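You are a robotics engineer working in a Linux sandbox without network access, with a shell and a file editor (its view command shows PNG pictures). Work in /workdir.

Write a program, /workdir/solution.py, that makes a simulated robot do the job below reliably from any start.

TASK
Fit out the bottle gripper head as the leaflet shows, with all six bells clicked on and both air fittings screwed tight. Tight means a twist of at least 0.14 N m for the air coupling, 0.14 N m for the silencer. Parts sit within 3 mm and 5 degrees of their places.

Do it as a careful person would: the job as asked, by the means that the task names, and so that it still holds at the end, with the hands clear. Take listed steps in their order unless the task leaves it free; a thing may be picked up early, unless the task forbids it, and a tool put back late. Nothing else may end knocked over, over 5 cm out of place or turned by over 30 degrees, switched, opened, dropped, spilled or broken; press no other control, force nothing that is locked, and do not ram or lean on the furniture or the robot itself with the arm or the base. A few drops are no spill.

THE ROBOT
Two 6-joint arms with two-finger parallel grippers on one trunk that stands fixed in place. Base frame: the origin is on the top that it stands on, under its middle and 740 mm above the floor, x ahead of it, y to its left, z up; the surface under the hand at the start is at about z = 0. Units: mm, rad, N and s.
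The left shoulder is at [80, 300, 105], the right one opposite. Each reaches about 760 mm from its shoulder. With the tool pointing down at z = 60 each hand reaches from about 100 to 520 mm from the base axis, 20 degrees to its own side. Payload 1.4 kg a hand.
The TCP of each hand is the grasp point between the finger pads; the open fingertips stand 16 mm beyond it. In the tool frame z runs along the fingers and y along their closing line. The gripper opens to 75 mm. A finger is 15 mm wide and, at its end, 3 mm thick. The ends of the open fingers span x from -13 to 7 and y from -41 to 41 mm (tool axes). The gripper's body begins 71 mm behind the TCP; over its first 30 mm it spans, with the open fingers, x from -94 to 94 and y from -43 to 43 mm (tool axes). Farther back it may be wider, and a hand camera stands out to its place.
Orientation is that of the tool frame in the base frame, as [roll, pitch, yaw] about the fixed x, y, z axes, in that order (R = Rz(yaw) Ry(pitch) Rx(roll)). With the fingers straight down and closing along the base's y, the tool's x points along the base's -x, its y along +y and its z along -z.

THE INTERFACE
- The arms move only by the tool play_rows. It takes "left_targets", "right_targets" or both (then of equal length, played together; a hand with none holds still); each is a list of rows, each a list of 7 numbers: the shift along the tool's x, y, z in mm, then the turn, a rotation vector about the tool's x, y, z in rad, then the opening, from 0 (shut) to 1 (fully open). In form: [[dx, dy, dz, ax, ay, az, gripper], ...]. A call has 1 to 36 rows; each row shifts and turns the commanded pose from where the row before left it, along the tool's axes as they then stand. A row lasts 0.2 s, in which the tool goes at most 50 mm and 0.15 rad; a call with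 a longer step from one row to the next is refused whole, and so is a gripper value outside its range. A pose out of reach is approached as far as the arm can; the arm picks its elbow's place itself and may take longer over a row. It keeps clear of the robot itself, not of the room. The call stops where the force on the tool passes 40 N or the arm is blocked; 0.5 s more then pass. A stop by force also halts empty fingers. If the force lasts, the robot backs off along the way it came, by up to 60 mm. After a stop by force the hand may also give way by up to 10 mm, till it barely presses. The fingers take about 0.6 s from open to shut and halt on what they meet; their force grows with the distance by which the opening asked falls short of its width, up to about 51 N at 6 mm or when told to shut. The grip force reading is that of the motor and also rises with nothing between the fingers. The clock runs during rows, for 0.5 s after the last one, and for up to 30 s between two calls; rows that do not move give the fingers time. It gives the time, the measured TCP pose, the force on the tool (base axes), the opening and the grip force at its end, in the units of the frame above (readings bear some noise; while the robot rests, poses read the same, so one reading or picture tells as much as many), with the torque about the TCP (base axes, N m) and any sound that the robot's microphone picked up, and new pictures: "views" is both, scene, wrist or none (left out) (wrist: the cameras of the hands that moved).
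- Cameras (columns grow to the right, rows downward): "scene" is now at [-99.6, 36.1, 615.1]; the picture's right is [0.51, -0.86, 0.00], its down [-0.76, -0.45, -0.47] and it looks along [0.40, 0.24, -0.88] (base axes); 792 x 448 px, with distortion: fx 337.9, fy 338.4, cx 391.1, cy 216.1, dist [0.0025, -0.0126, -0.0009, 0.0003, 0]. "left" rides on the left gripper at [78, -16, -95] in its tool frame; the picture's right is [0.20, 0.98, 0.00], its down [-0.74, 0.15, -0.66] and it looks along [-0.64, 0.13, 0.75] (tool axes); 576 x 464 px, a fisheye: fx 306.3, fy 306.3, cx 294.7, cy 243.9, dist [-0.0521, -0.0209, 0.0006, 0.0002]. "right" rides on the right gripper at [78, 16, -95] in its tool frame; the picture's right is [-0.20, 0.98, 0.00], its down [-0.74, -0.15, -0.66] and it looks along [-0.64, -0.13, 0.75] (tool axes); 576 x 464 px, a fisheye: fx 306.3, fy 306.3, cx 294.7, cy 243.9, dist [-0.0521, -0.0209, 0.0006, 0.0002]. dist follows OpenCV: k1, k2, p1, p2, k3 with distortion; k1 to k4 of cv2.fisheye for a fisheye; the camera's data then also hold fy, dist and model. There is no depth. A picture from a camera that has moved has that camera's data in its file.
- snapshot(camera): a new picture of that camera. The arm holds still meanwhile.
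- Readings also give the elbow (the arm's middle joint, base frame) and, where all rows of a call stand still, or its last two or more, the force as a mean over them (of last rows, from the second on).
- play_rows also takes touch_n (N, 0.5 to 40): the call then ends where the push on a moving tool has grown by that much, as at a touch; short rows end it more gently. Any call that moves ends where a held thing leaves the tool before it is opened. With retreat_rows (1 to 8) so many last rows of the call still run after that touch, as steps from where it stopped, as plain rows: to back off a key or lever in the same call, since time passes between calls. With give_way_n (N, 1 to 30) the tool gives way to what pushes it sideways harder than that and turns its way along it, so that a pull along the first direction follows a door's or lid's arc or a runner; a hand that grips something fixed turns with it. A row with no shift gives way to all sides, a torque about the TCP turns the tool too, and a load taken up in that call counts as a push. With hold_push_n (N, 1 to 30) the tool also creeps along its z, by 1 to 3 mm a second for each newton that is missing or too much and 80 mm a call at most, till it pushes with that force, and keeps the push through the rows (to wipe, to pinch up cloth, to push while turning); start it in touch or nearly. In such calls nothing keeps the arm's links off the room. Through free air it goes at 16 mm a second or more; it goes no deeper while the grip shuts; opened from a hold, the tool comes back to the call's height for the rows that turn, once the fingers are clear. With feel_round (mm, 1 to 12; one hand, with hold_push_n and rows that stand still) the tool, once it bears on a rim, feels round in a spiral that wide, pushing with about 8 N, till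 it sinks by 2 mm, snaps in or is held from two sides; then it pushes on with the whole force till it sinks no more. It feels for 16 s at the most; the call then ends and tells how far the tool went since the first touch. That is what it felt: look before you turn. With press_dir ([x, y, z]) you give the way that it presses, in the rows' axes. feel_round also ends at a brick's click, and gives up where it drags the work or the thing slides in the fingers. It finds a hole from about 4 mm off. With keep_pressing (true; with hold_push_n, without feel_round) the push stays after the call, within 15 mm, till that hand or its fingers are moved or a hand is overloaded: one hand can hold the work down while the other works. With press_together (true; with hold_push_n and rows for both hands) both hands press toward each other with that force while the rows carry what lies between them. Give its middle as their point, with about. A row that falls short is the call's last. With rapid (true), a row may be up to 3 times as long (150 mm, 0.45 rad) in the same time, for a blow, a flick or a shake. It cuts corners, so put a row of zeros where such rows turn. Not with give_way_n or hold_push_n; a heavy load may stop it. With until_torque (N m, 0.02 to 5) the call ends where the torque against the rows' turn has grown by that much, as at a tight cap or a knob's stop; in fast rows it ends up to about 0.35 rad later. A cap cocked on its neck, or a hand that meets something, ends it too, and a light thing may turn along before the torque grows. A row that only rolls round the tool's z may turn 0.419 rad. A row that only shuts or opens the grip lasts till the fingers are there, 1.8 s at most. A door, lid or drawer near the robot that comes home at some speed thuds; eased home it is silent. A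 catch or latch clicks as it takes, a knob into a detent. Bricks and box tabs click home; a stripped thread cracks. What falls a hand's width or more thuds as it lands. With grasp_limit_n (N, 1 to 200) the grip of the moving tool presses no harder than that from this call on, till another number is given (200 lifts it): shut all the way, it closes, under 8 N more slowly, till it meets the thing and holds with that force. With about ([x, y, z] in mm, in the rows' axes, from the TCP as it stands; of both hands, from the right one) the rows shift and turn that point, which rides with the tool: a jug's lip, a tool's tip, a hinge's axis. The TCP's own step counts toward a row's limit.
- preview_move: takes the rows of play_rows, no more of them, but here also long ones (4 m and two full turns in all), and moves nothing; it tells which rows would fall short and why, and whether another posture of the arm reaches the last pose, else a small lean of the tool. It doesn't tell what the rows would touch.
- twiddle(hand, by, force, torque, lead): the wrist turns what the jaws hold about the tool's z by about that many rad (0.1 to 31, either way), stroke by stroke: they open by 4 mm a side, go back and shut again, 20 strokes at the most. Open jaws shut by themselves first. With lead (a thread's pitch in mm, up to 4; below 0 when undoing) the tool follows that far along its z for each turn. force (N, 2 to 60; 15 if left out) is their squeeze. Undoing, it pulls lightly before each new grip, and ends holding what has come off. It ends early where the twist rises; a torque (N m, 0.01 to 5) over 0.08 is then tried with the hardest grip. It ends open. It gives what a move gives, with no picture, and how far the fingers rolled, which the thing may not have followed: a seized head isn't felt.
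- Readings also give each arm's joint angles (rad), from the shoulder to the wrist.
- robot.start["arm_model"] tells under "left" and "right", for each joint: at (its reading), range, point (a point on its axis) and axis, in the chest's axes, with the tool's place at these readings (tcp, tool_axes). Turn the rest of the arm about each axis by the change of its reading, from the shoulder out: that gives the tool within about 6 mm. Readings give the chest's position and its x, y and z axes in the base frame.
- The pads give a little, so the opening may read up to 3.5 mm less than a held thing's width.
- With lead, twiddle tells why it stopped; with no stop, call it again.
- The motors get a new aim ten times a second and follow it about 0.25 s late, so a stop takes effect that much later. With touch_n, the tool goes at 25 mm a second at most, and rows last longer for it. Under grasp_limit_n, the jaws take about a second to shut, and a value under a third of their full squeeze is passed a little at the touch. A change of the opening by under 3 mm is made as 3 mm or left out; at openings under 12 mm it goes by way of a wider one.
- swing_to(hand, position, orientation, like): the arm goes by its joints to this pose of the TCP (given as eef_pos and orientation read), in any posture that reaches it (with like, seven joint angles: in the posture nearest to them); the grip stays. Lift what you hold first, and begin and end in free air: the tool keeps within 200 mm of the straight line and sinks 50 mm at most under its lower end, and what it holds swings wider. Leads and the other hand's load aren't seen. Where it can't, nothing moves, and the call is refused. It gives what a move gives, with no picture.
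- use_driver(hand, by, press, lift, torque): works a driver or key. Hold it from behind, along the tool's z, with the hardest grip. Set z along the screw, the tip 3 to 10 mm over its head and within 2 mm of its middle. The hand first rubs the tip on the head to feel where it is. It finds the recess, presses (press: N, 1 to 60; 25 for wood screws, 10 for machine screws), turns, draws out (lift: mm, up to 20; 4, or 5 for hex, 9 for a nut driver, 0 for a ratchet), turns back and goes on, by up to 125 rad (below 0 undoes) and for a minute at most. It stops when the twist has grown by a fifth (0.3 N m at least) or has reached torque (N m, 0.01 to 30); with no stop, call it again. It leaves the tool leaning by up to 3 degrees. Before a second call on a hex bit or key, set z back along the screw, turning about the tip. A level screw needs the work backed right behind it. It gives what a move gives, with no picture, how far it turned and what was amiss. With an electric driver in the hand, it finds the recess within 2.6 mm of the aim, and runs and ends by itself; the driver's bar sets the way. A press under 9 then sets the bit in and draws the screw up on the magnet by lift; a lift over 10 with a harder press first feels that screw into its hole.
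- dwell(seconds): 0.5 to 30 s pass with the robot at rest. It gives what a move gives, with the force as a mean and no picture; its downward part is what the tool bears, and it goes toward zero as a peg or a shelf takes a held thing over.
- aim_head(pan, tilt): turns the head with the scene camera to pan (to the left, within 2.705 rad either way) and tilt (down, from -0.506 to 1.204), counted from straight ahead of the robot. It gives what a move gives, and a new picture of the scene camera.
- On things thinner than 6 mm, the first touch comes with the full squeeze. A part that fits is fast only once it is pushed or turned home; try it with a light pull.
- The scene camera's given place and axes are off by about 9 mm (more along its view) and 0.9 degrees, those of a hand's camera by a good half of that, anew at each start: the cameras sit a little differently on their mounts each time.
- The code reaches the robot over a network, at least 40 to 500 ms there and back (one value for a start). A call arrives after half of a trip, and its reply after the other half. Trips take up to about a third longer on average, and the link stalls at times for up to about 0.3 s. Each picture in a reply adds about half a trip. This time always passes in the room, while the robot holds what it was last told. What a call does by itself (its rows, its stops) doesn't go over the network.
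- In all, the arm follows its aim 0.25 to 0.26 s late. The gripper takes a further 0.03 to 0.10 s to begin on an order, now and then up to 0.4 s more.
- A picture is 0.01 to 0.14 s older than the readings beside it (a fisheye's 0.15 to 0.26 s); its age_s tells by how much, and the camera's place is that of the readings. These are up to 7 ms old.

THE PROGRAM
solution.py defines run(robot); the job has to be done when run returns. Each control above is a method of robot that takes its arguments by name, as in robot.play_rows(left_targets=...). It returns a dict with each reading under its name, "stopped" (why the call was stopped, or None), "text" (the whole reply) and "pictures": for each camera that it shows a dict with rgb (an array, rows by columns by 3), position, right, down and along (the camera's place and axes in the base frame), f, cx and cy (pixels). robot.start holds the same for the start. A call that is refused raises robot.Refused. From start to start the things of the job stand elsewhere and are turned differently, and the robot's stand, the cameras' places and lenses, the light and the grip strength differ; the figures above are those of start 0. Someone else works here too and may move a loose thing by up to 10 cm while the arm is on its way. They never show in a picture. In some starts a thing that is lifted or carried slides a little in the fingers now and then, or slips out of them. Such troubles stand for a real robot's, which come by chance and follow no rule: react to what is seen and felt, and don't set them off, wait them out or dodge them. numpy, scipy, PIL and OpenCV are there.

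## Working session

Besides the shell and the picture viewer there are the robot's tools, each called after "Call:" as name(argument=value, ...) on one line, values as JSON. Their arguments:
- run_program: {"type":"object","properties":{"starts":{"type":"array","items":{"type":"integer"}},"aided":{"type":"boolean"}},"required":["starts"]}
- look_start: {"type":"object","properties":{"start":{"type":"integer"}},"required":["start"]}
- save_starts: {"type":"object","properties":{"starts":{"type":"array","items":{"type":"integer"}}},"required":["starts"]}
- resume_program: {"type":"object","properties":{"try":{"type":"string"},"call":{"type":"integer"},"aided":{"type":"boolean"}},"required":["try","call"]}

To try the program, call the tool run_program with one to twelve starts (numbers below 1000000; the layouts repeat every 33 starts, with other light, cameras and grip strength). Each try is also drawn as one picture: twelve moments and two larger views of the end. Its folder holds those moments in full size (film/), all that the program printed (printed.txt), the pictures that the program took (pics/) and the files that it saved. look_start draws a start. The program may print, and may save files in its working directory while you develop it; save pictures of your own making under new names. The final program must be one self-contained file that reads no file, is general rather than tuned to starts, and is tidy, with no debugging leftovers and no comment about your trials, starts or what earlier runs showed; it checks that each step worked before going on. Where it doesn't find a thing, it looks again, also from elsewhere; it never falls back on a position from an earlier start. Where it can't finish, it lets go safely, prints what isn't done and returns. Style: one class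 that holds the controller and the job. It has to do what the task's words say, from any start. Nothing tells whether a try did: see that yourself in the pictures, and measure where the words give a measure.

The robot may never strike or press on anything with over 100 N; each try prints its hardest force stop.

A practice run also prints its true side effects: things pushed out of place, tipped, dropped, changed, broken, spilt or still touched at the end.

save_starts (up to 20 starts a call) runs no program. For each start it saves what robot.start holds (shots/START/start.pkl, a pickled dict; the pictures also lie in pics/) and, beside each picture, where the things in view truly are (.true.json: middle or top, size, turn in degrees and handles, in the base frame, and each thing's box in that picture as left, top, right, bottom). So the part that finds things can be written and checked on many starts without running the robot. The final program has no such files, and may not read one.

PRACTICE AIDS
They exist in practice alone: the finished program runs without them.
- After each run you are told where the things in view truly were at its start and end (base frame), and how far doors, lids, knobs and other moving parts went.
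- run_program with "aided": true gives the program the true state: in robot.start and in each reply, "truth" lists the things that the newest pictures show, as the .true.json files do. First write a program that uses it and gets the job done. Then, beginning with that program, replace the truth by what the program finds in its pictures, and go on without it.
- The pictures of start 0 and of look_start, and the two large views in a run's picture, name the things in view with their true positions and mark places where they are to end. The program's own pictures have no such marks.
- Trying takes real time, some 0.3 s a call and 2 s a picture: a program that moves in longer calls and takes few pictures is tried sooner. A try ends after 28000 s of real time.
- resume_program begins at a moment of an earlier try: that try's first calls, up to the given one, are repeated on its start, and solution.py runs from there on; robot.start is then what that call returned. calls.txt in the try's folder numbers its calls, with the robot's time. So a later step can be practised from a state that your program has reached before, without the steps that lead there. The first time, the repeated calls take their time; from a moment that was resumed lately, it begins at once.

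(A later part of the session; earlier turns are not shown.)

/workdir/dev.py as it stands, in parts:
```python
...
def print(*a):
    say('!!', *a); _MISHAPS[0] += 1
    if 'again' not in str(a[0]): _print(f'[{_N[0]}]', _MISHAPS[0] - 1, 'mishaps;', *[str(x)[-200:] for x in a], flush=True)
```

```bash
cd /workdir && cat src/g_job.py
```

```text
    # ------------------------------------------------------------ handling

    def has_room(self, hand, T, opening, room, straight):
        return np.isfinite(self.rate(hand, T, opening, room, straight, 0.25))

    def pick(self, plan):
        """Looks at a thing from close by and takes it, if it is about where the plan has it."""
        hand, thing, how, T, opening = plan.hand, plan.thing, plan.how, plan.grip, plan.opening
        kind, planned = thing.kind, thing.pose
        self.rise(hand)
        self.opening[hand] = opening
        self.approach(hand, T, 14, 3 if T[2, 3] < 45 else 4)
        view = self.look(hand)
        if over_plate(self.plate, middle(thing)):
            self.see_plate(view)
        self.survey(view)
        room = self.room(hand, thing)
        fit = fit_part(view, kind, thing.pose, whereabouts(kind, thing.pose, 6), room, 0.15)
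        say('  pick', fit and (round(float(fit.score), 2), fit.pose[:3, 3] - planned[:3, 3], int(np.degrees(tilt(fit.pose)))))  #dev
        if convincing(kind, fit, 0.55 - 0.05 * min(self.tries(thing), 3)):
            thing.pose = right_way_up(view, kind, fit.pose)
        elif thing.distance > 330 or blocked(room, carry(thing.pose, skin(kind)), view.pose[:3, 3]).mean() < 0.7:
            self.lose_track(thing)
            self.survey(view)
            return
        turn = np.cross(planned[:3, 2], thing.pose[:3, 2])
        if np.linalg.norm(thing.pose[:3, 3] - planned[:3, 3]) > 15 or planned[:3, 2] @ thing.pose[:3, 2] < 0.93:
            return
        T = pose(grip_point(how, thing.pose), turn) @ pose(-grip_point(how, planned)) @ T
        if not self.has_room(hand, T, opening, room, 10):
            return
        self.move(hand, [above(T, 14), above(T, 6)], 15)
        self.move(hand, [T])
        self.settle(hand, T, 2.0)
        width = self.grip(hand, how.shut)
        say('  grip', width, self.reply[hand + '_finger_force'], twist(inverse(T) @ self.tool(hand))[:3])  #dev
        if not self.holding(hand) or abs(width - how.squash * how.width) > 4:
            raise RuntimeError(f"the fingers missed a {kind}")
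        in_hand = inverse(self.tool(hand)) @ thing.pose
        in_hand = in_hand @ hinge(2, np.arctan2(-in_hand[1, 0], in_hand[1, 1]))
        in_hand[1, 3] -= (inverse(self.tool(hand)) @ T)[1, 3]
        self.held = self.last_taken = Record(kind=kind, pose=in_hand, how=how)
        self.forget(thing)
        T, away = self.tool(hand), out_from_under(self.plate, middle(thing), PART[kind].radius + 5)
        if away.any():
            self.move(hand, [above(T, 4), pose(away) @ above(T, 6)], 6)
        self.move(hand, [pose(away) @ above(T, 14)])

    def let_go(self, hand, opening, lift):
        """Opens the fingers and lifts them clear."""
        self.held = None
        self.grip(hand, opening)
        self.move(hand, [above(self.tool(hand), lift)])

    def put_down(self, hand, T):
        """Sets the held part on the table at about this tool pose."""
        kind, opening = self.held.kind, barely_open(self.held.how)
        self.approach(hand, T, 14, 3)
        view = self.look(hand)
        self.see_held(view)
        self.survey(view)
        T = above(T, -underside(kind, self.held.pose, T, opening))
        if not self.has_room(hand, T, opening, self.room(hand), 10):
            raise RuntimeError(f"there is no room to set a {kind} down")
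        self.move(hand, [above(T, 14), above(T, 6)], 15)
        for _ in range(3):
            self.glide(hand, [above(T, -2)], 4, touch_n=5)
            rep(self, hand, T, 'down')  #dev
            if self.height(hand, T) < 3.5:
                break
        if self.height(hand, T) > 7:
            raise RuntimeError(f"a {kind} does not come down to the table")
        self.things.append(Record(kind=kind, pose=at_rest(kind, self.tool(hand) @ self.held.pose), distance=300.0))
        self.let_go(hand, opening, 14)

    def set_aside(self, hand):
        """Sets the held part down on a free spot: standing if it can, or else lying."""
        kind, tilts = self.held.kind, tilt(leaning(0.0, LEANS) @ self.held.pose)
        lean = LEANS[np.argmin(tilts if tilts.min() < 0.3 else abs(tilts - np.pi / 2) + 0.3 * abs(LEANS))]
        spots = self.free_spots(self.held, [hand])
        T = set_downs(kind, self.held.how, self.held.pose, spots, YAWS[::2], leaning(0.0, lean)).reshape(-1, 4, 4)
        self.put_down(hand, T[np.argmin(self.rate(hand, T, wide_open(self.held.how), self.room(hand), 14))])

    # ------------------------------------------------------------ fitting

    def seating(self, hand, place, plate):
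        """The tool's pose for the held part seated: upright and turned as now, or as nearly as there is room for."""
        facts, now = PART[self.held.kind], self.tool(hand) @ self.held.pose
        fix = twist(righted(now) @ inverse(now))[3:]
        T = np.array([hinge(2, yaw) @ pose(turn=unit(fix) * max(tilt(now) - askew, 0)) @ now
                      for askew in np.linspace(0, facts.askew, 4) for yaw in (0, 0.13, -0.13, 0.26, -0.26)])
        T[:, :3, 3] = carry(plate, place + [0, 0, facts.seat])
        T = T @ inverse(self.held.pose)
        cost = self.rate(hand, T, facts.upright.width + 10, self.room(hand, socket=place), facts.depth + 13, 0.25)
        say('  seating', np.isfinite(cost).argmax(), np.isfinite(cost).sum()) if not np.isfinite(cost[0]) else 0  #dev
        return T[np.isfinite(cost).argmax()] if np.isfinite(cost).any() else None

    def line_up(self, hand, place):
        """Brings the held part over its place by eye; gives the tool's pose for the part seated."""
        facts = PART[self.held.kind]
        for _ in range(3):
            view = self.look(hand)
            plate = self.see_plate(view)
            say('  plate', plate is not None and carry(inverse(self.plate) @ plate, place + [0, 0, 50]) - place - [0, 0, 50])  #dev
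            self.see_held(view)
            T = self.seating(hand, place, self.plate if plate is None else plate)
            if T is None:
                self.barred[hand].append(self.angles(hand))
                raise RuntimeError(f"a {self.held.kind} lies amiss in the fingers")
            miss = twist(inverse(self.tool(hand)) @ above(T, facts.depth + 13))
            if np.linalg.norm(miss[:3]) < 8 and np.linalg.norm(miss[3:]) < 0.1:
                break
            self.move(hand, [above(T, facts.depth + 13)])
        for height in 8, 4, 2.5, 1.5:
            self.move(hand, [above(T, facts.depth + height)])
            if height < 8 and np.linalg.norm((self.tool(hand) - T)[:2, 3]) < 1.2:
                break
        rep(self, hand, above(T, facts.depth + 3), 'over')  #dev
        return T

    def height(self, hand, T):
        return self.tool(hand)[2, 3] - T[2, 3]

    def lower(self, hand, T):
        """Lowers the held part gently into its place; False if it catches on the way."""
        facts = PART[self.held.kind]
        for _ in range(5):
            before = self.height(hand, T)
            self.glide(hand, [above(T, max(facts.rest - 2, min(before, facts.depth) - 22))], 5, touch_n=6)
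            rep(self, hand, T, 'lower')  #dev
            if not self.holding(hand) or not facts.rest + 2.5 < self.height(hand, T) < before - 1:
                break
        return self.holding(hand) and self.height(hand, T) < 8

    def insert(self, hand, place, T):
        """Puts the held part in its place, feeling for the way if it catches; gives the tool's seated pose."""
        kind, facts = self.held.kind, PART[self.held.kind]
        self.approach(hand, T, facts.depth + 13, 2)
        for attempt in range(3):
            T = self.line_up(hand, place)
            if self.lower(hand, T):
                return T
            if (attempt or kind != "pin") and self.holding(hand):
                self.play(hand, rest=4, feel_round=4, hold_push_n=8, press_dir=(-T[2, :3]).tolist())
                say(self.reply['text'][-300:]); rep(self, hand, T, 'felt')  #dev
                if self.height(hand, T) < 8:
                    return above(self.tool(hand), -self.height(hand, T))
            if not self.holding(hand):
                break
            self.move(hand, [above(self.tool(hand), facts.depth + 13 - self.height(hand, T))])
        raise RuntimeError(f"a {kind} does not go in")

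    def press(self, hand):
        """Pushes down, harder and harder, till something snaps, and takes the push off again."""
        start, pushed = self.tool(hand), 0.0
        while not self.snapped and pushed < 30 and self.reply[hand + "_wrist_force"][2] < 31:
            step = 3.0 if pushed else 8.0
            if self.play(hand, [above(self.reading(hand), -step)]):
                return
            pushed += step
            rep(self, hand, start, 'press')  #dev
        self.play(hand, [above(self.reading(hand), pushed + self.height(hand, start))])
        rep(self, hand, start, 'eased')  #dev

    def press_funnel(self, place):
        """Presses the bell on a socket home, with both fingertips in its funnel."""
        ways = [(cost + 20 * (hand != self.working), hand, T)
                for hand in SIDE for cost, T in zip(*self.fits(hand, "bell", place))]
        cost, hand, T = min(ways, key=lambda way: way[0])
        if not np.isfinite(cost):
            raise RuntimeError("there is no room to press a bell home")
        self.take_over(hand)
        self.opening[hand], over = 36, above(T, 30)
        self.approach(hand, over, 5, 2)
        self.settle(hand, over, 1.2)
        self.glide(hand, [above(over, -30)], 5, touch_n=6)
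        rep(self, hand, over, 'funnel')  #dev
        self.press(hand)
        self.move(hand, [above(over, 5)])

    def click(self, hand, place, T):
        """Clicks the held bell on; if the fingers slide on it, presses it home by its funnel."""
        self.held = None
        self.press(hand)
        self.let_go(hand, PART["bell"].upright.width + 10, PART["bell"].depth + 6 - self.height(hand, T))
        for _ in range(2):
            if not self.snapped:
                self.press_funnel(place)
        if not self.snapped:
            raise RuntimeError("a bell does not click on")

    def tighten(self, hand, poses, idle):
        """Turns on through some poses, one at a time, till the twist shows that the fitting is tight."""
        twists = []
        for T in poses:
            if self.glide(hand, [T]):
                break
            twists.append(self.reply[hand + "_torque"][2] - idle)
            if sum(t > TIGHT for t in twists) >= 2:
                say('  twists', np.array(twists))  #dev
                return True
        say('  twists, all', np.array(twists))  #dev
        return sum(t > 0.7 * TIGHT for t in twists) >= 5

    def screw(self, hand, place, T):
        """Screws the held fitting down in the longest strokes there is room for; tightens it once it turns stiffly."""
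        axis, opening = (T @ self.held.pose)[:3, 3], self.held.how.width + 10
        self.held = None

        def turned(angles, height):
            return hinge(2, angles, axis + [0, 0, height]) @ pose(-axis) @ T

        angles = np.arange(-16, 17) * 0.132
        poses = turned(angles, 0)
        q = self.aim(hand, poses)
        free = leeway(q) > LEEWAY
        free[free] = clearance(self.room(hand, socket=place), self.balls(hand, poses[free], q[free], opening)) > 4
        last = max([-1, *np.flatnonzero(~free[:15])]) + 1
        stroke = angles[last:min([last + 16, *np.flatnonzero(~free[17:]) + 17])][::-1]
        say('  stroke', stroke[0], stroke[-1])  #dev
        start, total, idle, stiff = 0.0, 0.0, [], False
        self.play(hand, [above(self.reading(hand), -3)])
        while total < 45:
            self.grip(hand, 0, 32 if stiff else 22)
            if stiff:
                steps = np.linspace(start, stroke[-1], 2 * len(stroke) - 1)[2:14]
                if self.tighten(hand, turned(steps, 0), np.clip(np.median(idle or [0.06]), 0, 0.15)):
                    break
                stiff = False
            else:
                height = max(3.5 - 0.3 * total, -0.5)
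                stiff = self.glide(hand, turned(stroke[stroke < start], height), until_torque=0.15)
                rep(self, hand, turned(stroke[-1], 0), 'stroke %.1f' % total)  #dev
                idle += [self.reply[hand + "_torque"][2]] * (not stiff)
                stiff = stiff or idle[-1] > 0.2
            end = twist(self.tool(hand) @ inverse(T))[5]
            total += max(start - end, 0.3)
            start, height = stroke[0], max(5 - 0.3 * total, 1)
            self.grip(hand, opening)
            self.move(hand, turned(np.r_[stroke[(stroke > end) & (stroke < start)][::-1], start], height))
            self.settle(hand, turned(start, height), 1.5)
        self.let_go(hand, opening, 40)
        if total >= 45:
            raise RuntimeError("a fitting does not get tight")

    def release(self, hand):
        """Lets go of a part in its socket; a finger in a sleeve opens wide only once it is well over the pin."""
        facts = PART[self.held.kind]
        self.let_go(hand, facts.upright.width + 8, 15)
        self.let_go(hand, facts.upright.width + 22, facts.depth - 8)

    def perch(self, view, kind, place):
        """The pose in which a picture shows a part at its place, counted from its seat; None if it is not there."""
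        plate = self.see_plate(view)
        base, level = (self.plate if plate is None else plate) @ pose(place), PART[kind].seat
        if kind == "pin":
            blue = colour_masks(view)["pin"]
            stem = pixels(view, carry(base, [(0, 0, level + z) for z in range(24, 35)]))
            rim = pixels(view, carry(base, circle(22, RIM_TOP, 36)))
            say('  sits', lookup(blue, stem).mean(), lookup(blue, rim).mean())  #dev
            return np.eye(4) if lookup(blue, stem).mean() > 0.6 and lookup(blue, rim).mean() < 0.13 else None
        fits = [fit_part(view, kind, above(base, level + proud), spread([1.2, 1.2, 4], degrees),
                         screens=[(PORT.get(kind, SOCKET), np.array([0, 0, -level - proud]))])
                for proud, degrees in (((1, 4), (11, 6)) if kind == "sleeve" else ((1, 1.5),))]
        fit = max(filter(None, fits), key=lambda fit: fit.score + 0.04 * (fit is fits[0]), default=None)
        say('  sits', fit and (round(float(fit.score), 2), twist(inverse(above(base, level)) @ fit.pose) * [1, 1, 1, 57, 57, 57]))  #dev
        return inverse(above(base, level)) @ fit.pose if fit and fit.score > 0.5 else None

    def tamp(self, place, perch):
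        """Pushes a cocked sleeve home by the top of its rim, with the shut fingertips; False if out of reach."""
        rim = np.r_[-17.3 * unit(perch[:2, 2]), PART["sleeve"].height]
        seat = self.seat("sleeve", place)
        start, end = carry(seat @ perch, rim), carry(seat, rim - [0, 0, 3])
        tips = (leaning(YAWS, LEANS[2:, None]) @ pose((0, 0, PAD - 15))).reshape(-1, 4, 4)
        costs = {hand: self.rate(hand, pose(end) @ tips, 0, self.room(hand, socket=place), 26, 0.4) for hand in SIDE}
        hand = min(SIDE, key=lambda hand: costs[hand].min() + 20 * (hand != self.working))
        if not np.isfinite(costs[hand].min()):
            return False
        self.take_over(hand)
        self.opening[hand] = 0
        first, last = pose([start, end]) @ tips[costs[hand].argmin()]
        self.approach(hand, first, 14, 2)
        self.settle(hand, above(first, 4), 1.2)
        self.glide(hand, [first, last], 3, touch_n=12)
        rep(self, hand, last, 'tamp')  #dev
        self.move(hand, [above(self.tool(hand), 12)])
        self.opening[hand] = 27
        self.move(hand, self.ascents(hand, self.tool(hand)[None], 0)[0, 4:5])
        return True

    def sits(self, view, kind, place):
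        """Whether a picture shows a part in its place, after pushing it home if it is a cocked sleeve."""
        T = self.perch(view, kind, place)
        for _ in range(3):
            if kind == "sleeve" and T is not None and misfit(T) > 0.55 and self.tamp(place, T):
                T = self.perch(self.look(self.working), kind, place)
        return T is not None and misfit(T) < (0.55 if kind == "bell" and not self.snapped else 0.9)

    def inspect_place(self, place):
        return self.inspect(carry(self.plate, place + [0, 0, 100])) or self.look(self.working)

    def things_at(self, kind, place):
        """The parts of a kind that are taken for loose, but lie in or on a place."""
        xy = carry(self.plate, place)[:2]
        return [thing for thing in self.things if thing.kind == kind and np.linalg.norm(middle(thing)[:2] - xy) < 30]

    def tick_off(self, kind, place):
        """Counts a part as mounted."""
        if kind in PORTS:
            self.fitted.append(kind)
        else:
            self.stages[[socket is place for socket in SOCKETS].index(True)] += 1
        self.forget(*self.things_at(kind, place))
        self.patience = PATIENCE

    def mount(self, hand, place, T):
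        """Puts the held part in its place, makes it fast and checks it."""
        kind, self.snapped = self.held.kind, False
        T = self.insert(hand, place, T)
        if kind in PORTS:
            self.screw(hand, place, T)
        elif kind == "bell":
            self.click(hand, place, T)
        else:
            self.release(hand)
        if not (self.sits(self.look(self.working), kind, place) or self.sits(self.inspect_place(place), kind, place)):
            if kind not in PORTS:
                raise RuntimeError(f"a {kind} does not sit in its place")
            print(f"Not done for sure: the {kind} is tight, but is not seen to sit right.")
        self.tick_off(kind, place)

    # ------------------------------------------------------------ the leaflet's steps

    def dropped_in(self, kind, places):
        """Looks whether parts have fallen into some open places, and sees them home; a fitting is only noted,
        to be taken up again. Tells whether a place has been filled."""
        count = len(self.open_places(kind))
        for place in places:
            view = self.inspect_place(place)
            if kind == "bell" or kind in PORTS:
                T = self.perch(view, kind, place)
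                if T is None or tilt(right_way_up(view, kind, self.seat(kind, place) @ T)) > 0.1:
                    continue
                self.forget(*self.things_at(kind, place))
                if kind in PORTS:
                    self.things.append(Record(kind=kind, pose=self.seat(kind, place) @ T, distance=300.0))
                    continue
                self.snapped = False
                self.press_funnel(place)
                view = self.look(self.working)
            if self.sits(view, kind, place):
                self.tick_off(kind, place)
        return len(self.open_places(kind)) < count

    def next_plan(self, kind):
        """The next carry, with its hand at work; it is planned anew after a hand has been calibrated."""
        while True:
            plan = self.plan(kind)
            hands = [plan.hand] if plan else [hand for hand in SIDE if hand not in self.calibrated]
            fresh = any(hand not in self.calibrated for hand in hands)
            for hand in hands:
                self.take_over(hand)
            if not fresh:
                return plan

    def advance(self, kind):
        """Does one carry toward mounting a part of this kind, or looks for one."""
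        self.search()
        if self.dropped_in(kind, [place for place in self.open_places(kind) if self.things_at(kind, place)]):
            return
        checkpoint(self)  #dev
        plan = self.next_plan(kind)
        if plan is None:
            say(kind, 'no plan, missing', self.missing(kind)); things(self)  #dev
            self.forget(*[thing for thing in self.things if thing.kind == kind])
            self.dropped_in(kind, self.open_places(kind))
            self.park()
            self.unseen[:] = 1
            self.barred = {hand: [] for hand in SIDE}
            self.patience -= 5
            return
        say(kind, plan.hand, 'cost %.1f' % plan.cost, plan.thing.pose[:3, 3].round(), int(np.degrees(tilt(plan.thing.pose))), '->', plan.goal[:3, 3].round() if plan.place is None else plan.place, 'lean', int(np.degrees(np.arccos(-plan.grip[2, 2]))), 'w', plan.how.width, 't', self.reply['time'])  #dev
        axis = plan.thing.pose[:3, 2]
        try:
            self.pick(plan)
        finally:
            if not self.held and axis @ plan.thing.pose[:3, 2] > 0:
                self.failures.append(Record(kind=kind, pose=plan.thing.pose))
                if self.tries(plan.thing) > 1:
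                    self.lose_track(plan.thing)
        if self.held and plan.place is None:
            self.put_down(plan.hand, plan.goal)
        elif self.held:
            self.mount(plan.hand, plan.place, plan.goal)

    def recover(self):
        """After a mishap: lifts the hand clear, and sets down what it has or looks for what it has lost."""
        hand = self.working
        self.play(hand, rest=2)
        if self.held and not self.holding(hand):
            self.held = None
            self.unseen[:] = 0.5
        if not self.held:
            self.grip(hand, self.reply[hand + "_width"] + 12)
        near = self.tool(hand)[:3, 3] * [1, 1, 0]
        clear = above(self.tool(hand), 25)
        if clear[2, 3] < CRUISING and leeway(self.aim(hand, clear)) > 0:
            self.glide(hand, [clear])
        self.rise(hand)
        if not self.held and self.last_taken and self.grip(hand, self.last_taken.how.shut) > self.opening[hand] + 1.2:
            self.held = self.last_taken
        if self.held:
            self.set_aside(hand)
        else:
            self.grip(hand, 45)
            self.suspect(near, 150, 2.0)
            self.inspect(near)
        self.search()
        if self.last_taken and self.missing(self.last_taken.kind) > 0:
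            self.dropped_in(self.last_taken.kind, self.open_places(self.last_taken.kind))

    def attempt(self, step, *arguments):
        """Does a step, after recovering from the last one if that went amiss."""
        try:
            if self.troubled and self.working and self.leaflet is not None:
                self.recover()
            self.troubled = False
            step(*arguments)
        except Exception as mishap:
            isinstance(mishap, RuntimeError) or say('!! ', _tb.format_exc())  #dev
            print("Trying again:", mishap)
            self.troubled = True

    def persist(self, step):
        """Tries a step till it goes well, a few times at most."""
        for _ in range(4):
            self.attempt(step)
            if not self.troubled:
                return True
        return False

    def fit_all(self, kind):
        """Mounts all parts of a kind; False if that fails time and again."""
        self.patience = PATIENCE
        while self.open_places(kind) and self.patience > 0:
            self.patience -= 1
            self.attempt(self.advance, kind)
        return not self.open_places(kind)

    def work(self):
        """Does the leaflet's steps in their order, parks the arms and tells how far it got."""
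        undone = list(PART)
        if self.persist(self.find_workplace):
            things(self)  #dev
            while undone and self.fit_all(undone[0]):
                undone.pop(0)
            self.persist(self.park)
        print("Not done: " + ", ".join(undone) if undone else "The head is fitted out.")
```

```bash
cd /workdir && python3 -c "
from PIL import Image
im=Image.open('runs/031_start128/film.png'); print(im.size)
im=Image.open('runs/031_start128/film/11_1201s.png'); print(im.size)
"; cat mont.py | head -30; sed -n 125,285p src/e_job.py
```

```text
(1280, 1000)
(640, 400)
import sys,cv2,numpy as np,glob
def mont(files,cols,out,scale=1):
    ims=[cv2.imread(f) if isinstance(f,str) else f for f in files]
    H=max(i.shape[0] for i in ims);W=max(i.shape[1] for i in ims)
    o=[]
    for f,i in zip(files,ims):
        z=np.zeros((H,W,3),np.uint8); z[:i.shape[0],:i.shape[1]]=i
        if isinstance(f,str): cv2.putText(z,f.split('/')[-1][:-4],(3,14),0,.5,(0,255,255),1)
        o.append(z)
    while len(o)%cols:o.append(o[0]*0)
    m=np.vstack([np.hstack(o[k:k+cols]) for k in range(0,len(o),cols)])
    if scale!=1: m=cv2.resize(m,None,fx=scale,fy=scale,interpolation=cv2.INTER_AREA if scale<1 else cv2.INTER_CUBIC)
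    cv2.imwrite(out,m)
if __name__=='__main__':
    mont(sys.argv[3:],int(sys.argv[1]),'/workdir/v/a.png',float(sys.argv[2]))
            T = above(way[free], step)
            q = self.aim(hand, T)
            free, T, q = (each[leeway(q) > LEEWAY] for each in (free, T, q))
            if not len(free):
                break
            balls, opening = self.balls(hand, T, q), self.reply[hand + "_width"]
            free = free[(clearance(room, balls) > 22) & (bottom(balls) > floor)
                        & (body_gap(hand, q, opening) > 40) & (foot_gap(hand, q, opening) > 25)]
            drop[free] = -step
        return drop

    def ferry(self, hand, descent):
        """Carries the held part to the end of a descent, no higher than need be, so that it cannot fall far."""
        ascent = self.ascents(hand, self.tool(hand)[None], 0, 0.04)[0, 2:]
        q = self.route(hand, *self.aim(hand, np.array([ascent[-1], descent[0]])))
        corners = np.vstack([ascent, true_tool(hand, q[:-1], self.errors[hand]), descent])
        way = np.array([T for A, B in zip(corners, corners[1:]) for T in between(A, B, 30)])
        steps = np.diff(way, axis=0, prepend=way[:1])
        run = np.cumsum(np.linalg.norm(steps[:, :2, 3], axis=1) + 60 * np.linalg.norm(steps[:, :3, :3], axis=(1, 2)))
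        least = way[:, 2, 3] - np.r_[self.headroom(hand, way[:-1]), 0]
        way[:, 2, 3] = np.minimum(way[:, 2, 3], (least - 0.7 * np.maximum(abs(run - run[:, None]) - 32, 0)).max(1))
        poses = [self.reading(hand)]
        for k, q in enumerate(self.aim(hand, way), 1):
            T = links(hand, q)[-1]
            if k == len(way) or np.linalg.norm(twist(inverse(poses[-1]) @ T) * [1, 1, 1, 200, 200, 200]) > 10:
                poses += between(poses[-1], T, min(34, 4 + 100 * slack(q)))
        if self.play(hand, poses[1:]):
            raise RuntimeError("a carry was stopped: " + self.reply["stopped"])

    def park(self):
        if self.working:
            self.swing(self.working, PARKED)
            self.working = None

    def take_over(self, hand):
        """Lets this hand work, calibrated, with the other one out of the way."""
        if self.working != hand:
            self.park()
            self.working = hand
        if hand not in self.calibrated:
            self.calibrate(hand)
            self.calibrated.append(hand)

    def approach(self, hand, T, straight, level):
        """Goes over a pose and comes down to one of the levels of its ascent."""
        path = self.ascents(hand, T[None], straight)[0]
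        if self.held:
            self.ferry(hand, path[level:][::-1])
        else:
            self.swing(hand, self.aim(hand, path[-1]))
            self.move(hand, path[level:-1][::-1], 30)

    # ------------------------------------------------------------ room to move

    def room(self, hand, *without, socket=None):
        """What this hand has to keep clear of, leaving out some loose things and one socket or port."""
        stacks = [(place, STACKS[stage]) for place, stage in zip(SOCKETS, self.stages)]
        stacks += [(place, [(16, 0, 88 if kind in self.fitted else STUD_TOP)]) for kind, place in PORTS.items()]
        on_plate = [(*place[:2], *post) for place, stack in stacks if place is not socket for post in stack]
        posts = np.array(FEET + on_plate, float)
        posts[:, :2] = posts[:, :2] @ self.plate[:2, :2].T + self.plate[:2, 3]
        loose = [part_posts(thing.kind, thing.pose) for thing in self.things if not any(thing is w for w in without)]
        shift = np.r_[self.errors[hand][6:8], 0, 0, 0]
        feet, body = own_body(hand)
        return Record(plate=self.plate, leaflet=self.leaflet, posts=np.vstack([posts, feet + shift, *loose]),
                      balls=body + shift[:4], socket=socket)

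    def balls(self, hand, T, q, opening=None, loaded=True):
        """The hand, what it holds and its forearm, at tool poses and joint angles."""
        own = gripper_balls(hand, max(self.opening[hand], self.reply[hand + "_width"]) if opening is None else opening)
        if self.held and loaded:
            own = np.vstack([own, moved(self.held.pose, part_balls(self.held.kind))])
        return np.concatenate([moved(T, own), arm_balls(hand, q)], -2)

    def ascents(self, hand, T, straight, margin=LEEWAY):
        """Six levels from each tool pose up to cruising height: three straight up, the others drawn
        in or out, or leant outward, as far as the arm demands."""
        z = T[:, 2, 3]
        look, top = np.maximum(LOOKING - z, straight), np.maximum(CRUISING - z, straight)
        path = np.repeat(T[:, None], 6, 1)
        path[:, :, 2, 3] += np.column_stack(np.broadcast_arrays(0, straight / 2, straight, look, (look + top) / 2, top))
        inward = unit((shoulder(hand) - T[:, :3, 3]) * [1, 1, 0])
        which, level = np.nonzero(np.broadcast_to(np.arange(6) > 2, path.shape[:2]))
        margin += 0.04
        for _ in range(16):
            q = self.aim(hand, path[which, level])
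            far, bent = slack(q) < margin, q[:, 3] > JOINT_HIGH[3] - margin
            near = elbow_room(q) < margin
            turn = pose(turn=0.06 * bent[:, None] * np.cross((0, 0, 1), inward[which]))
            path[which, level, :3, :3] = turn[:, :3, :3] @ path[which, level, :3, :3]
            path[which, level, :3, 3] += 10 * (1 * (far & ~bent) - near)[:, None] * inward[which]
            which, level = which[far | bent | near], level[far | bent | near]
            if not len(which):
                break
        return path

    def rate(self, hand, T, opening, room, straight, caution=1.0):
        """The cost of coming down to each tool pose; infinite where there is no reach or no room."""
        shape, T = T.shape[:-2], T.reshape(-1, 4, 4)
        cost = np.full(len(T), np.inf)
        near = np.flatnonzero(leeway(self.aim(hand, T)) > caution * LEEWAY)
        if len(near):
            path = self.ascents(hand, T[near], straight)
            q = self.aim(hand, path.reshape(-1, 4, 4)).reshape(-1, 6, 6)
            reached = leeway(q).min(1) > caution * LEEWAY
            for posture in self.barred[hand]:
                reached &= np.linalg.norm((q - posture) * [1, 1, 1, 0.5, 0.5, 0.3], axis=2).min(1) > 0.15
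            near, path, q = near[reached], path[reached], q[reached]
        if len(near):
            balls = self.balls(hand, path.reshape(-1, 4, 4), q.reshape(-1, 6), opening, room.socket is None)
            gap = clearance(room, balls).reshape(-1, 6).min(1)
            lean = np.arccos(-T[near, 2, 2].clip(-1, 1)) * np.sign(-T[near, 2, 0])
            cramped = np.where(gap > 4 * caution - 1, np.maximum(27 / (abs(gap) + 2) - 1.5, 0), np.inf)
            gap = body_gap(hand, q[:, ::2].reshape(-1, 6), opening).reshape(-1, 3).min(1)
            hugging = np.where(gap > 33 * caution - 10, np.maximum(40 - gap, 0) / 5, np.inf)
            gap = foot_gap(hand, q[:, :4].reshape(-1, 6), opening).reshape(-1, 4).min(1)
            hugging += np.where(gap > 4 + 8 * caution, np.maximum(25 - gap, 0) / 4, np.inf)
            cost[near] = (cramped ** 2 + hugging ** 2 + ((lean - 0.12) / 0.35) ** 2
                          + (np.maximum(0.3 - leeway(q[:, :3]).min(1), 0) / 0.15) ** 2
                          + (q[:, 0, 5] / 1.8) ** 2 + ((q[:, 0, 4] - np.pi / 2) / 0.6) ** 2)
        return cost.reshape(shape)

    # ------------------------------------------------------------ seeing

    def plate_edges(self):
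        return plate_model(self.stages, self.fitted)

    def look(self, hand):
        """A picture of this hand's camera, with the fingers taken out."""
        self.play(hand, rest=1, views="wrist")
        view, width = develop(self.reply["pictures"][hand]), self.reply[hand + "_width"]
        view.hand, view.angles = hand, self.angles(hand)
        if not self.held and sum(s.angles is None for s in self.sightings[hand]) < 6:
            fit = locate(view, finger_model(width), inverse(camera_mount(hand, self.errors[hand])), spread(4.5, 0.4))
            if fit and fit.score > 0.8:
                self.learn(hand, None, fit)
        view.pose = self.tool(hand) @ camera_mount(hand, self.errors[hand])
        cover_gripper(view, self.tool(hand), width)
        return view

    def see_plate(self, view):
        """Finds the plate in a hand camera's picture, learns from it, and gives its pose as seen from there."""
        hand, free = view.hand, view.free.copy()
        if self.held:
            cover_part(view.free, view, self.held.kind, self.tool(hand) @ self.held.pose, 5)

        def expected(errors):
            return inverse(true_tool(hand, view.angles, errors) @ camera_mount(hand, errors)) @ self.plate

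        guess, lever = expected(self.errors[hand]), inverse(self.plate) @ self.tool(hand)
        J = np.column_stack([twist(inverse(guess) @ expected(self.errors[hand] + 1e-4 * d)) / 1e-4 for d in np.eye(22)])
        covariance = 2 * J @ self.doubt[hand] @ J.T + seen_from(lever, spread(1.2, 0.35))
        fit = locate(view, self.plate_edges(), guess, covariance)
        view.free = free
        if not fit or fit.count < 120 or fit.score < 0.5 or fit.surprise > 6:
            return None
        self.learn(hand, view.angles, fit, seen_from(lever, spread(0.35, 0.1)))
        view.pose = self.tool(hand) @ camera_mount(hand, self.errors[hand])
        return view.pose @ fit.pose

    def learn(self, hand, angles, fit, noise=spread(0.5, 0.3)):
```

View /workdir/runs/031_start128/film.png

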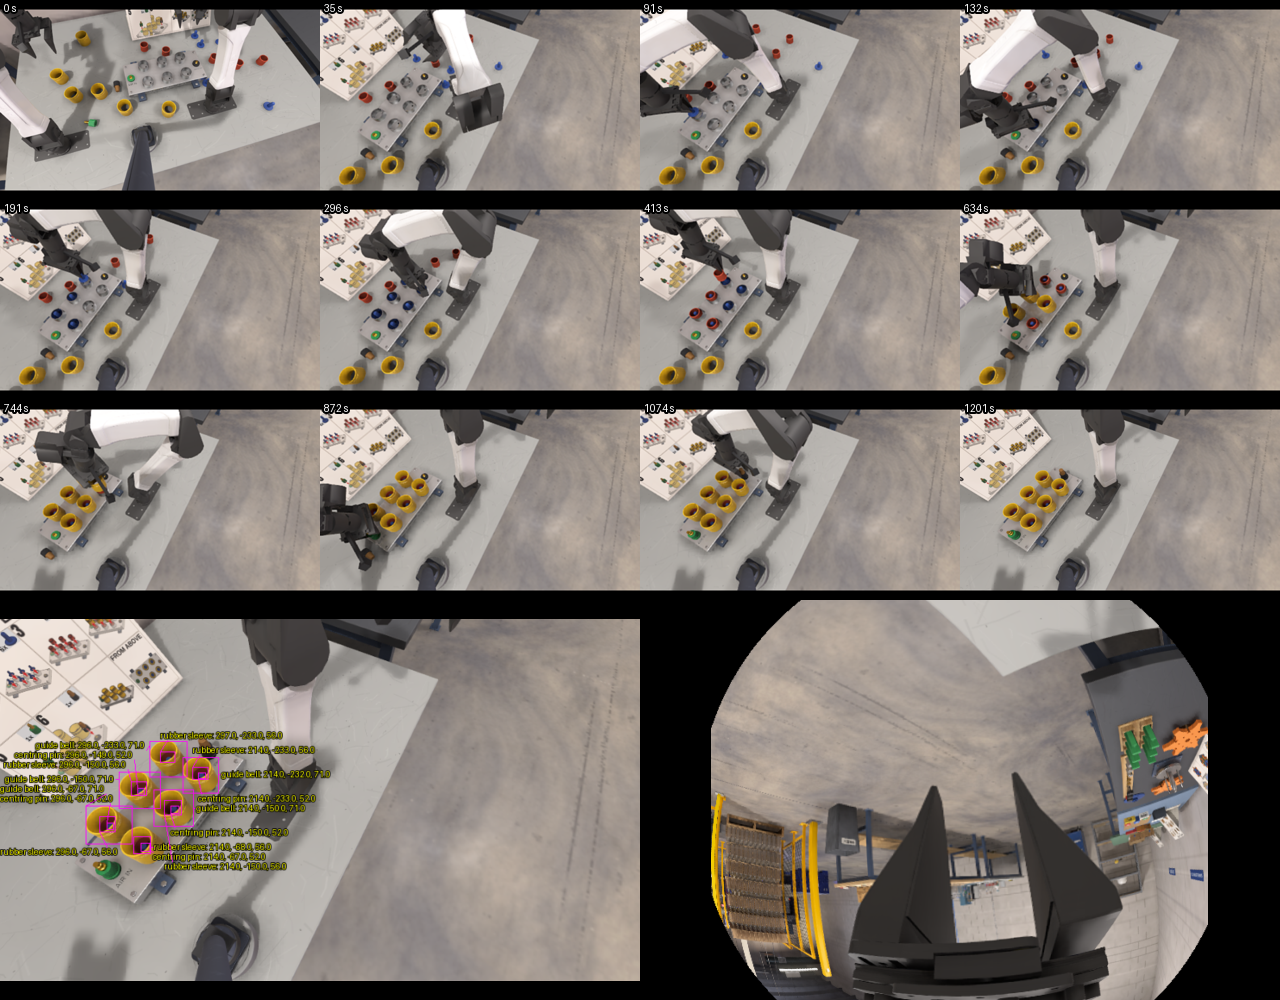

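```bash
cd /workdir && grep -n -E 'coupling' runs/030_start113/say.txt | cut -c1-200 | head -20; echo; awk '/coupling (left|right) cost/{f=1} f' runs/030_start113/say.txt | cut -c1-200 | head -90
```

```text
4:[5] coupling []
6:[5] search [196. 659.  20.] 1.0 {'coupling': 1}
7:[6] search [231. 659.  20.] 1.0 {'coupling': 1}
213:[442] coupling left cost 13.3 [297. 639.  14.] 89 -> [116. 624.  22.] lean 38 w 26.5 t 782.7
218:[458] coupling left cost -1.6 [114. 623.   0.] 0 -> [  0. 146.   0.] lean 0 w 26.5 t 809.5
252:[599] search [302. 380.  20.] 2.0 {'coupling': 1}
253:[600] search [372. 380.  20.] 2.0 {'coupling': 1}
254:[602] search [408. 205.  20.] 2.0 {'coupling': 1}
255:[604] search [162. 344.  20.] 2.0 {'coupling': 1}
256:[606]   tumbled coupling None None
257:[606] search [267. 344.  20.] 2.0 {'coupling': 1}
258:[609]   tumbled coupling None (0.36, array([262., 303.,  93.]), 158)
259:[609] search [298. 284.  70.] 2.0 {'coupling': 1}
260:[611]   tumbled coupling None (0.65, array([269., 282.,  54.]), 110)
261:[611] search [  -8. -427.   20.] 1.0 {'coupling': 1}
262:[612] search [ 132. -426.   20.] 1.0 {'coupling': 1}
263:[615] search [720. 732.  20.] 1.0 {'coupling': 1}
264:[618] search [513. 206.  20.] 1.0 {'coupling': 1}
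265:[620] search [  -9. -322.   20.] 1.0 {'coupling': 1}
266:[622] search [  62. -427.   20.] 1.0 {'coupling': 1}

[442] coupling left cost 13.3 [297. 639.  14.] 89 -> [116. 624.  22.] lean 38 w 26.5 t 782.7
[446]   pick (0.88, array([ 1.29, -0.56, -1.24]), 89)
[449]   grip 25.8 54.9 [ 0.13 -0.28  0.74]
[454]   held [0.62, 0.65] [-0.2   0.22 -0.24  0.09 -0.05  0.11]
[456]    down off [-0.7 -0.5 -0.7] [-0.4  0.4 -0.2] F [-0.7, -2.3, 2.4] Mz 0.02 w 25.8 55.0  
[458] coupling left cost -1.6 [114. 623.   0.] 0 -> [  0. 146.   0.] lean 0 w 26.5 t 809.5
[462]   pick (0.78, array([ 2.27,  0.84, -1.91]), 0)
[465]   grip 25.2 54.7 [ 0.63 -0.46  0.64]
[470]   plate [ 0.13 -0.04  0.26]
[470]   held [0.45, 0.51, 0.23, 0.18, 0.24, 0.46, 0.5, 0.54, 0.16, 0.19, 0.3] [-1.19  0.45  1.64  0.22  2.55 -0.05]
[472]    over off [ 0.5 -0.1  1.5] [-0.1  0.2  0.2] F [-0.5, -1.3, 0.6] Mz 0.0 w 25.2 55.2  
[473]    lower off [-0.9 -0.5  7. ] [-0.1  0.3  0.4] F [-2.0, 0.2, 0.6] Mz 0.01 w 25.2 54.7  T
[474]    lower off [-1.4 -0.5  7. ] [-0.2  0.4  0.2] F [-2.1, 1.0, 0.9] Mz 0.02 w 25.2 54.7  T
[474]   stroke 0.0 -1.98
[477]    stroke 0.0 off [-2.2  0.4  5.1] [-0.3  0.4  1.2] F [0.1, 0.2, 15.6] Mz 0.03 w 25.8 24.1  
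[482]    stroke 2.0 off [-0.1  0.3  3.6] [-0.   0.2  0.3] F [-1.3, -0.4, -0.8] Mz 0.01 w 0.0 42.4  
[486]    stroke 3.9 off [-0.7 -0.9  2.7] [0.2 0.4 0.6] F [-1.5, 0.6, -0.8] Mz 0.0 w 0.0 31.9  
[491]    stroke 5.9 off [-0.1  0.5  1.8] [0.2 0.3 0.3] F [-0.7, -0.5, -0.5] Mz 0.01 w 0.0 34.3  
[495]    stroke 7.9 off [-0.7  0.7  1.6] [0.1 0.4 0.5] F [-0.2, 0.5, 0.2] Mz 0.0 w 0.0 33.2  
[499]    stroke 9.8 off [ 0.2 -0.4  1.2] [-0.1 -0.2  0.5] F [-2.1, -0.5, 3.9] Mz 0.05 w 0.0 33.9  
[504]    stroke 11.8 off [ 1.5 -1.2  1.3] [-0.7 -0.4  0.9] F [-0.2, -0.8, 2.7] Mz 0.02 w 0.0 20.6  
[509]    stroke 13.8 off [ 0.9 -1.8  1.1] [-0.7 -0.4  0.9] F [-1.1, -0.8, 2.7] Mz 0.02 w 0.0 32.5  
[515]    stroke 15.7 off [ 3.  -2.8  1.1] [-1.3 -0.6  0.8] F [0.8, -0.2, 7.1] Mz 0.03 w 0.0 5.3  
[520]    stroke 17.7 off [ 3.1 -2.6  1. ] [-1.2 -0.9  1.2] F [1.0, -1.1, 6.6] Mz 0.05 w 0.0 4.8  
[525]    stroke 19.7 off [ 2.8 -3.6  0.7] [-1.2 -0.8  1.1] F [0.6, -0.7, 7.8] Mz 0.0 w 0.0 21.7  
[531]    stroke 21.6 off [ 1.4 -2.4  1.2] [-0.9 -0.5  0.8] F [-0.7, -0.7, 2.0] Mz 0.01 w 0.0 31.5  
[536]    stroke 23.6 off [ 3.  -2.8  1.1] [-1.3 -0.9  0.8] F [1.1, -0.9, 6.7] Mz 0.02 w 0.0 21.2  
[541]    stroke 25.6 off [ 3.1 -3.8  1. ] [-1.  -0.6  0.7] F [1.2, 0.0, 6.5] Mz 0.04 w 0.0 22.5  
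[547]    stroke 27.5 off [ 1.3 -2.   0.9] [-0.5 -0.8  0.8] F [1.0, -0.6, 5.4] Mz 0.03 w 0.0 33.8  
[551] stopped: stopped in row 1 (left hand): the held thing left the tool; the commanded pose is now the measured one
[552]    stroke 29.5 off [ 2.8 -3.1  1. ] [-0.8 -0.9  0.9] F [0.2, -0.6, 6.2] Mz 0.03 w 0.0 18.0  
[557]    stroke 31.5 off [ 1.4 -2.3  0.8] [-0.7 -0.7  0.7] F [-0.1, 0.1, 5.5] Mz 0.05 w 0.0 34.1  
[562]    stroke 33.4 off [ 2.9 -3.8  1. ] [-1.  -0.6  0.4] F [2.2, -1.0, 7.8] Mz 0.05 w 0.0 28.6  
[567]    stroke 35.4 off [ 3.2 -3.1  0.9] [-1.  -0.5  0.9] F [1.5, -1.2, 6.1] Mz 0.03 w 0.0 32.1  
[572]    stroke 37.4 off [ 2.3 -2.8  0.7] [-1.2 -0.8  1. ] F [-1.0, -0.9, 6.3] Mz 0.07 w 0.0 4.9  
[577]    stroke 39.3 off [ 2.7 -2.8  1.3] [-1.1 -0.7  0.8] F [1.8, -1.0, 6.6] Mz 0.04 w 0.0 32.0  
[583]    stroke 41.3 off [ 2.6 -3.1  0.8] [-1.  -0.9  0.7] F [0.5, -0.8, 5.4] Mz 0.03 w 0.0 4.5  
[588]    stroke 43.3 off [ 3.2 -3.   1.1] [-1.4 -0.8  0.8] F [-0.1, 0.1, 4.7] Mz 0.05 w 0.0 33.4  
[593] !! Trying again: a fitting does not get tight
[599] search [302. 380.  20.] 2.0 {'coupling': 1}
[600] search [372. 380.  20.] 2.0 {'coupling': 1}
[602] search [408. 205.  20.] 2.0 {'coupling': 1}
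[604] search [162. 344.  20.] 2.0 {'coupling': 1}
[606]   tumbled coupling None None
[606] search [267. 344.  20.] 2.0 {'coupling': 1}
[609]   tumbled coupling None (0.36, array([262., 303.,  93.]), 158)
[609] search [298. 284.  70.] 2.0 {'coupling': 1}
[611]   tumbled coupling None (0.65, array([269., 282.,  54.]), 110)
[611] search [  -8. -427.   20.] 1.0 {'coupling': 1}
[612] search [ 132. -426.   20.] 1.0 {'coupling': 1}
[615] search [720. 732.  20.] 1.0 {'coupling': 1}
[618] search [513. 206.  20.] 1.0 {'coupling': 1}
[620] search [  -9. -322.   20.] 1.0 {'coupling': 1}
[622] search [  62. -427.   20.] 1.0 {'coupling': 1}
[626] search [513. 276.  20.] 1.0 {'coupling': 1}
[632]   tumbled coupling None (0.64, array([270., 291.,  56.]), 123)
[632]   sits (0.23, array([ -0.99,   1.6 , -14.71,  -1.05,  -0.6 ,   0.  ]))
[632] search [298. 284.  70.] 2.0 {'coupling': 1}
[633] search [298. 284.  70.] 2.0 {'coupling': 1}
[635]   tumbled coupling None (0.59, array([267., 282.,  60.]), 119)
[635] search [267. 344.  20.] 0.5 {'coupling': 1}
[637]   tumbled coupling None (0.63, array([272., 287.,  50.]), 100)
[637] coupling no plan, missing 1
[637] pin []
[637] sleeve []
[637] bell []
[637] coupling []
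[637] silencer [(271, 521, 14, 90, 133)]
[639]   tumbled coupling None (0.62, array([273., 286.,  47.]), 102)
[639]   sits (0.28, array([ -1.25,  -1.55, -12.64,   1.05,  -0.62,   0.  ]))
[640] search [441. 555.  20.] 1.0 {'coupling': 1}
[641] search [267. 344.  20.] 2.0 {'coupling': 1}
[643]   tumbled coupling None (0.71, array([269., 285.,  57.]), 119)
[643] coupling left cost 21.8 [269. 285.  57.] 119 -> [392. 419.  30.] lean 27 w 26.5 t 1279.8
[646]   tumbled coupling None None
[646]   pick (0.59, array([ 2.12,  1.67, -2.78]), 121)
[646]   tumbled coupling None None
[646] search [232. 344.  20.] 2.0 {'coupling': 1}
[647] search [267. 344.  20.] 2.0 {'coupling': 1}
[650]   tumbled coupling None (0.45, array([263., 308.,  94.]), 147)
[650] search [298. 284.  70.] 2.0 {'coupling': 1}
[652]   tumbled coupling None None
[652] search [ 621. -389.   20.] 1.0 {'coupling': 1}
[653] search [616. 696.  20.] 1.0 {'coupling': 1}
[655] search [266. 694.  20.] 1.0 {'coupling': 1}
[657] search [ 132. -426.   20.] 1.0 {'coupling': 1}
[660] search [ 92. 448.  20.] 1.0 {'coupling': 1}
[663] search [685. 732.  20.] 1.0 {'coupling': 1}
[665] search [ 692. -423.   20.] 1.0 {'coupling': 1}
[668] search [408. 170.  20.] 1.0 {'coupling': 1}
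```

```bash
cd /workdir && awk '/coupling (left|right) cost/{f=1} f' runs/031_start130/say.txt | cut -c1-260 | head -50; grep -B8 -A8 'fingers missed' runs/031_start130/say.txt | cut -c1-220
```

```text
[441] coupling right cost 55.2 [295.  23.  13.] 90 -> [ 369. -499.   21.] lean 0 w 26.5 t 729.9
[445]   pick (0.7, array([-0.61,  0.1 , -0.25]), 90)
[448]   grip 26.0 52.3 [0.82 0.57 1.08]
[451]   held [0.83, 0.81] [-0.44  0.15  0.07  0.   -0.02  0.25]
[453]    down off [ 1.2 -1.3 -1.2] [-0.1 -0.1 -0.1] F [0.3, -0.2, 3.3] Mz -0.01 w 26.0 51.9  
[455] coupling right cost 12.3 [ 382. -508.   14.] 90 -> [ 249. -572.   22.] lean 38 w 26.5 t 755.8
[459]   pick (0.94, array([ 1.01,  1.69, -0.39]), 89)
[462]   grip 25.5 51.4 [0.19 0.37 1.67]
[465]   held [0.56, 0.59] [-0.52 -0.03 -0.37 -0.09  0.14 -0.11]
[467]    down off [-0.9  0.6  0.4] [-0.   0.6  0.5] F [0.2, -0.4, 2.7] Mz -0.01 w 25.5 52.5  
[469] coupling right cost -4.3 [ 248. -571.    0.] 0 -> [  0. 146.   0.] lean 9 w 26.5 t 777.6
[473]   pick (0.85, array([ 3.39, -0.27, -1.58]), 0)
[476]   grip 25.3 52.1 [0.25 0.04 0.87]
[479]   plate [ 0.43 -0.34 -0.35]
[479]   held [0.49, 0.49, 0.14, 0.28, 0.32, 0.48, 0.5, 0.49, 0.3, 0.32, 0.36] [-0.4  -0.11 -0.56 -0.04  0.06  0.01]
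[481]    over off [0.3 0.4 0.6] [0.2 0.1 0.1] F [0.4, 1.5, 1.5] Mz 0.01 w 25.3 52.1  
[482]    lower off [ 0.2  0.3 10.3] [ 0.4 -0.1  0.1] F [-1.3, -1.4, -0.7] Mz 0.0 w 25.3 52.3  T
[483]    lower off [-0.6  0.7 10.2] [ 0.3 -0.1  0.1] F [0.1, 0.6, 1.0] Mz 0.0 w 25.3 52.0  T
[484] ]
right_elbow: [106.9, -240.7, 363.0]
right joints allow a turn about the tool's z of: [3.491, -0.698]
the right tool went since the first touch: [-0.1, -0.3, 0.0]
chest position: [0.0, 0.0, 105.0]
chest axes: [[1.0, 0.0, 0.0001], [0.0, 1.0, 0.0], [-0.0001, 0.0, 1.0]]
head pan, tilt: [-0.361, 0.949]
[484]    felt off [-0.1 -0.3  9.4] [-0.  -0.4 -0.6] F [-0.4, -0.6, 9.0] Mz 0.01 w 25.3 51.9  
[486]   plate [-0.11 -0.17  0.23]
[486]   held [0.48, 0.5, 0.15, 0.26, 0.31, 0.46, 0.49, 0.5, 0.24, 0.36, 0.34] [-0.06 -0.04  0.02 -0.07 -0.05  0.01]
[488]    over off [-1.   0.3  1. ] [0.2 0.2 0.2] F [-1.4, -1.6, -0.5] Mz 0.01 w 25.3 51.9  
[489]    lower off [-0.5 -0.1  9.5] [0.1 0.2 0.1] F [-0.5, -1.5, -1.5] Mz -0.05 w 25.3 52.5  T
[490]    lower off [-0.8 -0.3  9.4] [-0.1  0.1  0.2] F [-1.3, -1.5, -0.3] Mz 0.03 w 25.3 51.7  T
[491] ]
right_elbow: [102.8, -242.9, 364.0]
right joints allow a turn about the tool's z of: [3.491, -0.698]
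the right tool went since the first touch: [-0.4, -0.2, 0.0]
chest position: [0.0, 0.0, 105.0]
chest axes: [[1.0, 0.0, 0.0001], [0.0, 1.0, 0.0], [-0.0001, 0.0, 1.0]]
head pan, tilt: [-0.361, 0.949]
[491]    felt off [-2.  -0.5  8.6] [-0.  -1.4 -0.3] F [-0.7, -1.5, 10.1] Mz 0.02 w 25.3 52.1  
[493]   plate [ 0.34 -0.18  0.02]
[493]   held [0.58, 0.57] [ 0.12  0.03 -0.03  0.04 -0.01 -0.01]
[495]    over off [-0.4 -0.3  1.8] [-0.2  0.3  0.1] F [-0.4, 0.4, 0.8] Mz -0.02 w 25.3 51.4  
[496]    lower off [-0.5 -1.9 10.1] [-0.2  0.3  0. ] F [-1.6, -0.4, -1.5] Mz 0.03 w 25.3 52.1  T
[497]    lower off [-1.2 -1.9  9.7] [-0.4  0.5  0.2] F [-1.2, -2.3, 0.1] Mz 0.0 w 25.3 51.6  T
[498] ]
right_elbow: [104.0, -243.9, 364.0]
right joints allow a turn about the tool's z of: [3.491, -0.698]
the right tool went since the first touch: [-0.1, -0.2, 0.0]
chest position: [0.0, 0.0, 105.0]
chest axes: [[1.0, 0.0, 0.0001], [0.0, 1.0, 0.0], [-0.0001, 0.0, 1.0]]
[366]    press off [-0.2  0.6 -3.5] [ 0.2 -0.3  0.1] F [-2.0, -0.3, 15.6] Mz 0.01 w 52.2 52.1  
[367]    press off [-0.7  0.5 -5.2] [ 0.3 -0.5  0.2] F [-3.3, 0.4, 20.6] Mz 0.03 w 52.2 52.2 snap 
[368]    eased off [-0.5  0.8 -4.2] [ 0.2 -0.5  0.2] F [-2.9, -0.2, 4.6] Mz 0.08 w 52.0 51.7  
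[371]   sits (0.8, array([-0.36, -0.26, -0.  , -0.21,  0.15,  0.  ]))
[371] bell right cost -4.5 [  75. -130.    1.] 0 -> [ 41.26 -82.52   0.  ] lean 9 w 53.0 t 616.9
[375]   pick (1.0, array([-0.65,  1.22, -0.56]), 0)
[375]   grooves [2.56 1.25]
[378]   grip 0.0 39.9 [ 0.7  -0.89  0.68]
[378] !! Trying again: the fingers missed a bell
[384] bell right cost -1.2 [  75. -129.    1.] 0 -> [ 41.26 -82.52   0.  ] lean 9 w 53.0 t 634.0
[387]   pick (0.08, array([ 3.17, 19.62,  1.04]), 0)
[387] bell right cost -1.7 [ 132. -170.    0.] 0 -> [ 41.26 -82.52   0.  ] lean 20 w 53.0 t 639.3
[391]   pick (0.91, array([-0.1 , -0.13,  0.18]), 0)
[391]   grooves [12.81  2.95]
[394]   grip 52.4 51.9 [-0.37  0.11  0.48]
[397]   plate [0.18 0.46 0.22]
[397]   held [0.72, 0.73] [ 0.39  0.22 -0.71  0.03 -0.14 -0.01]
```

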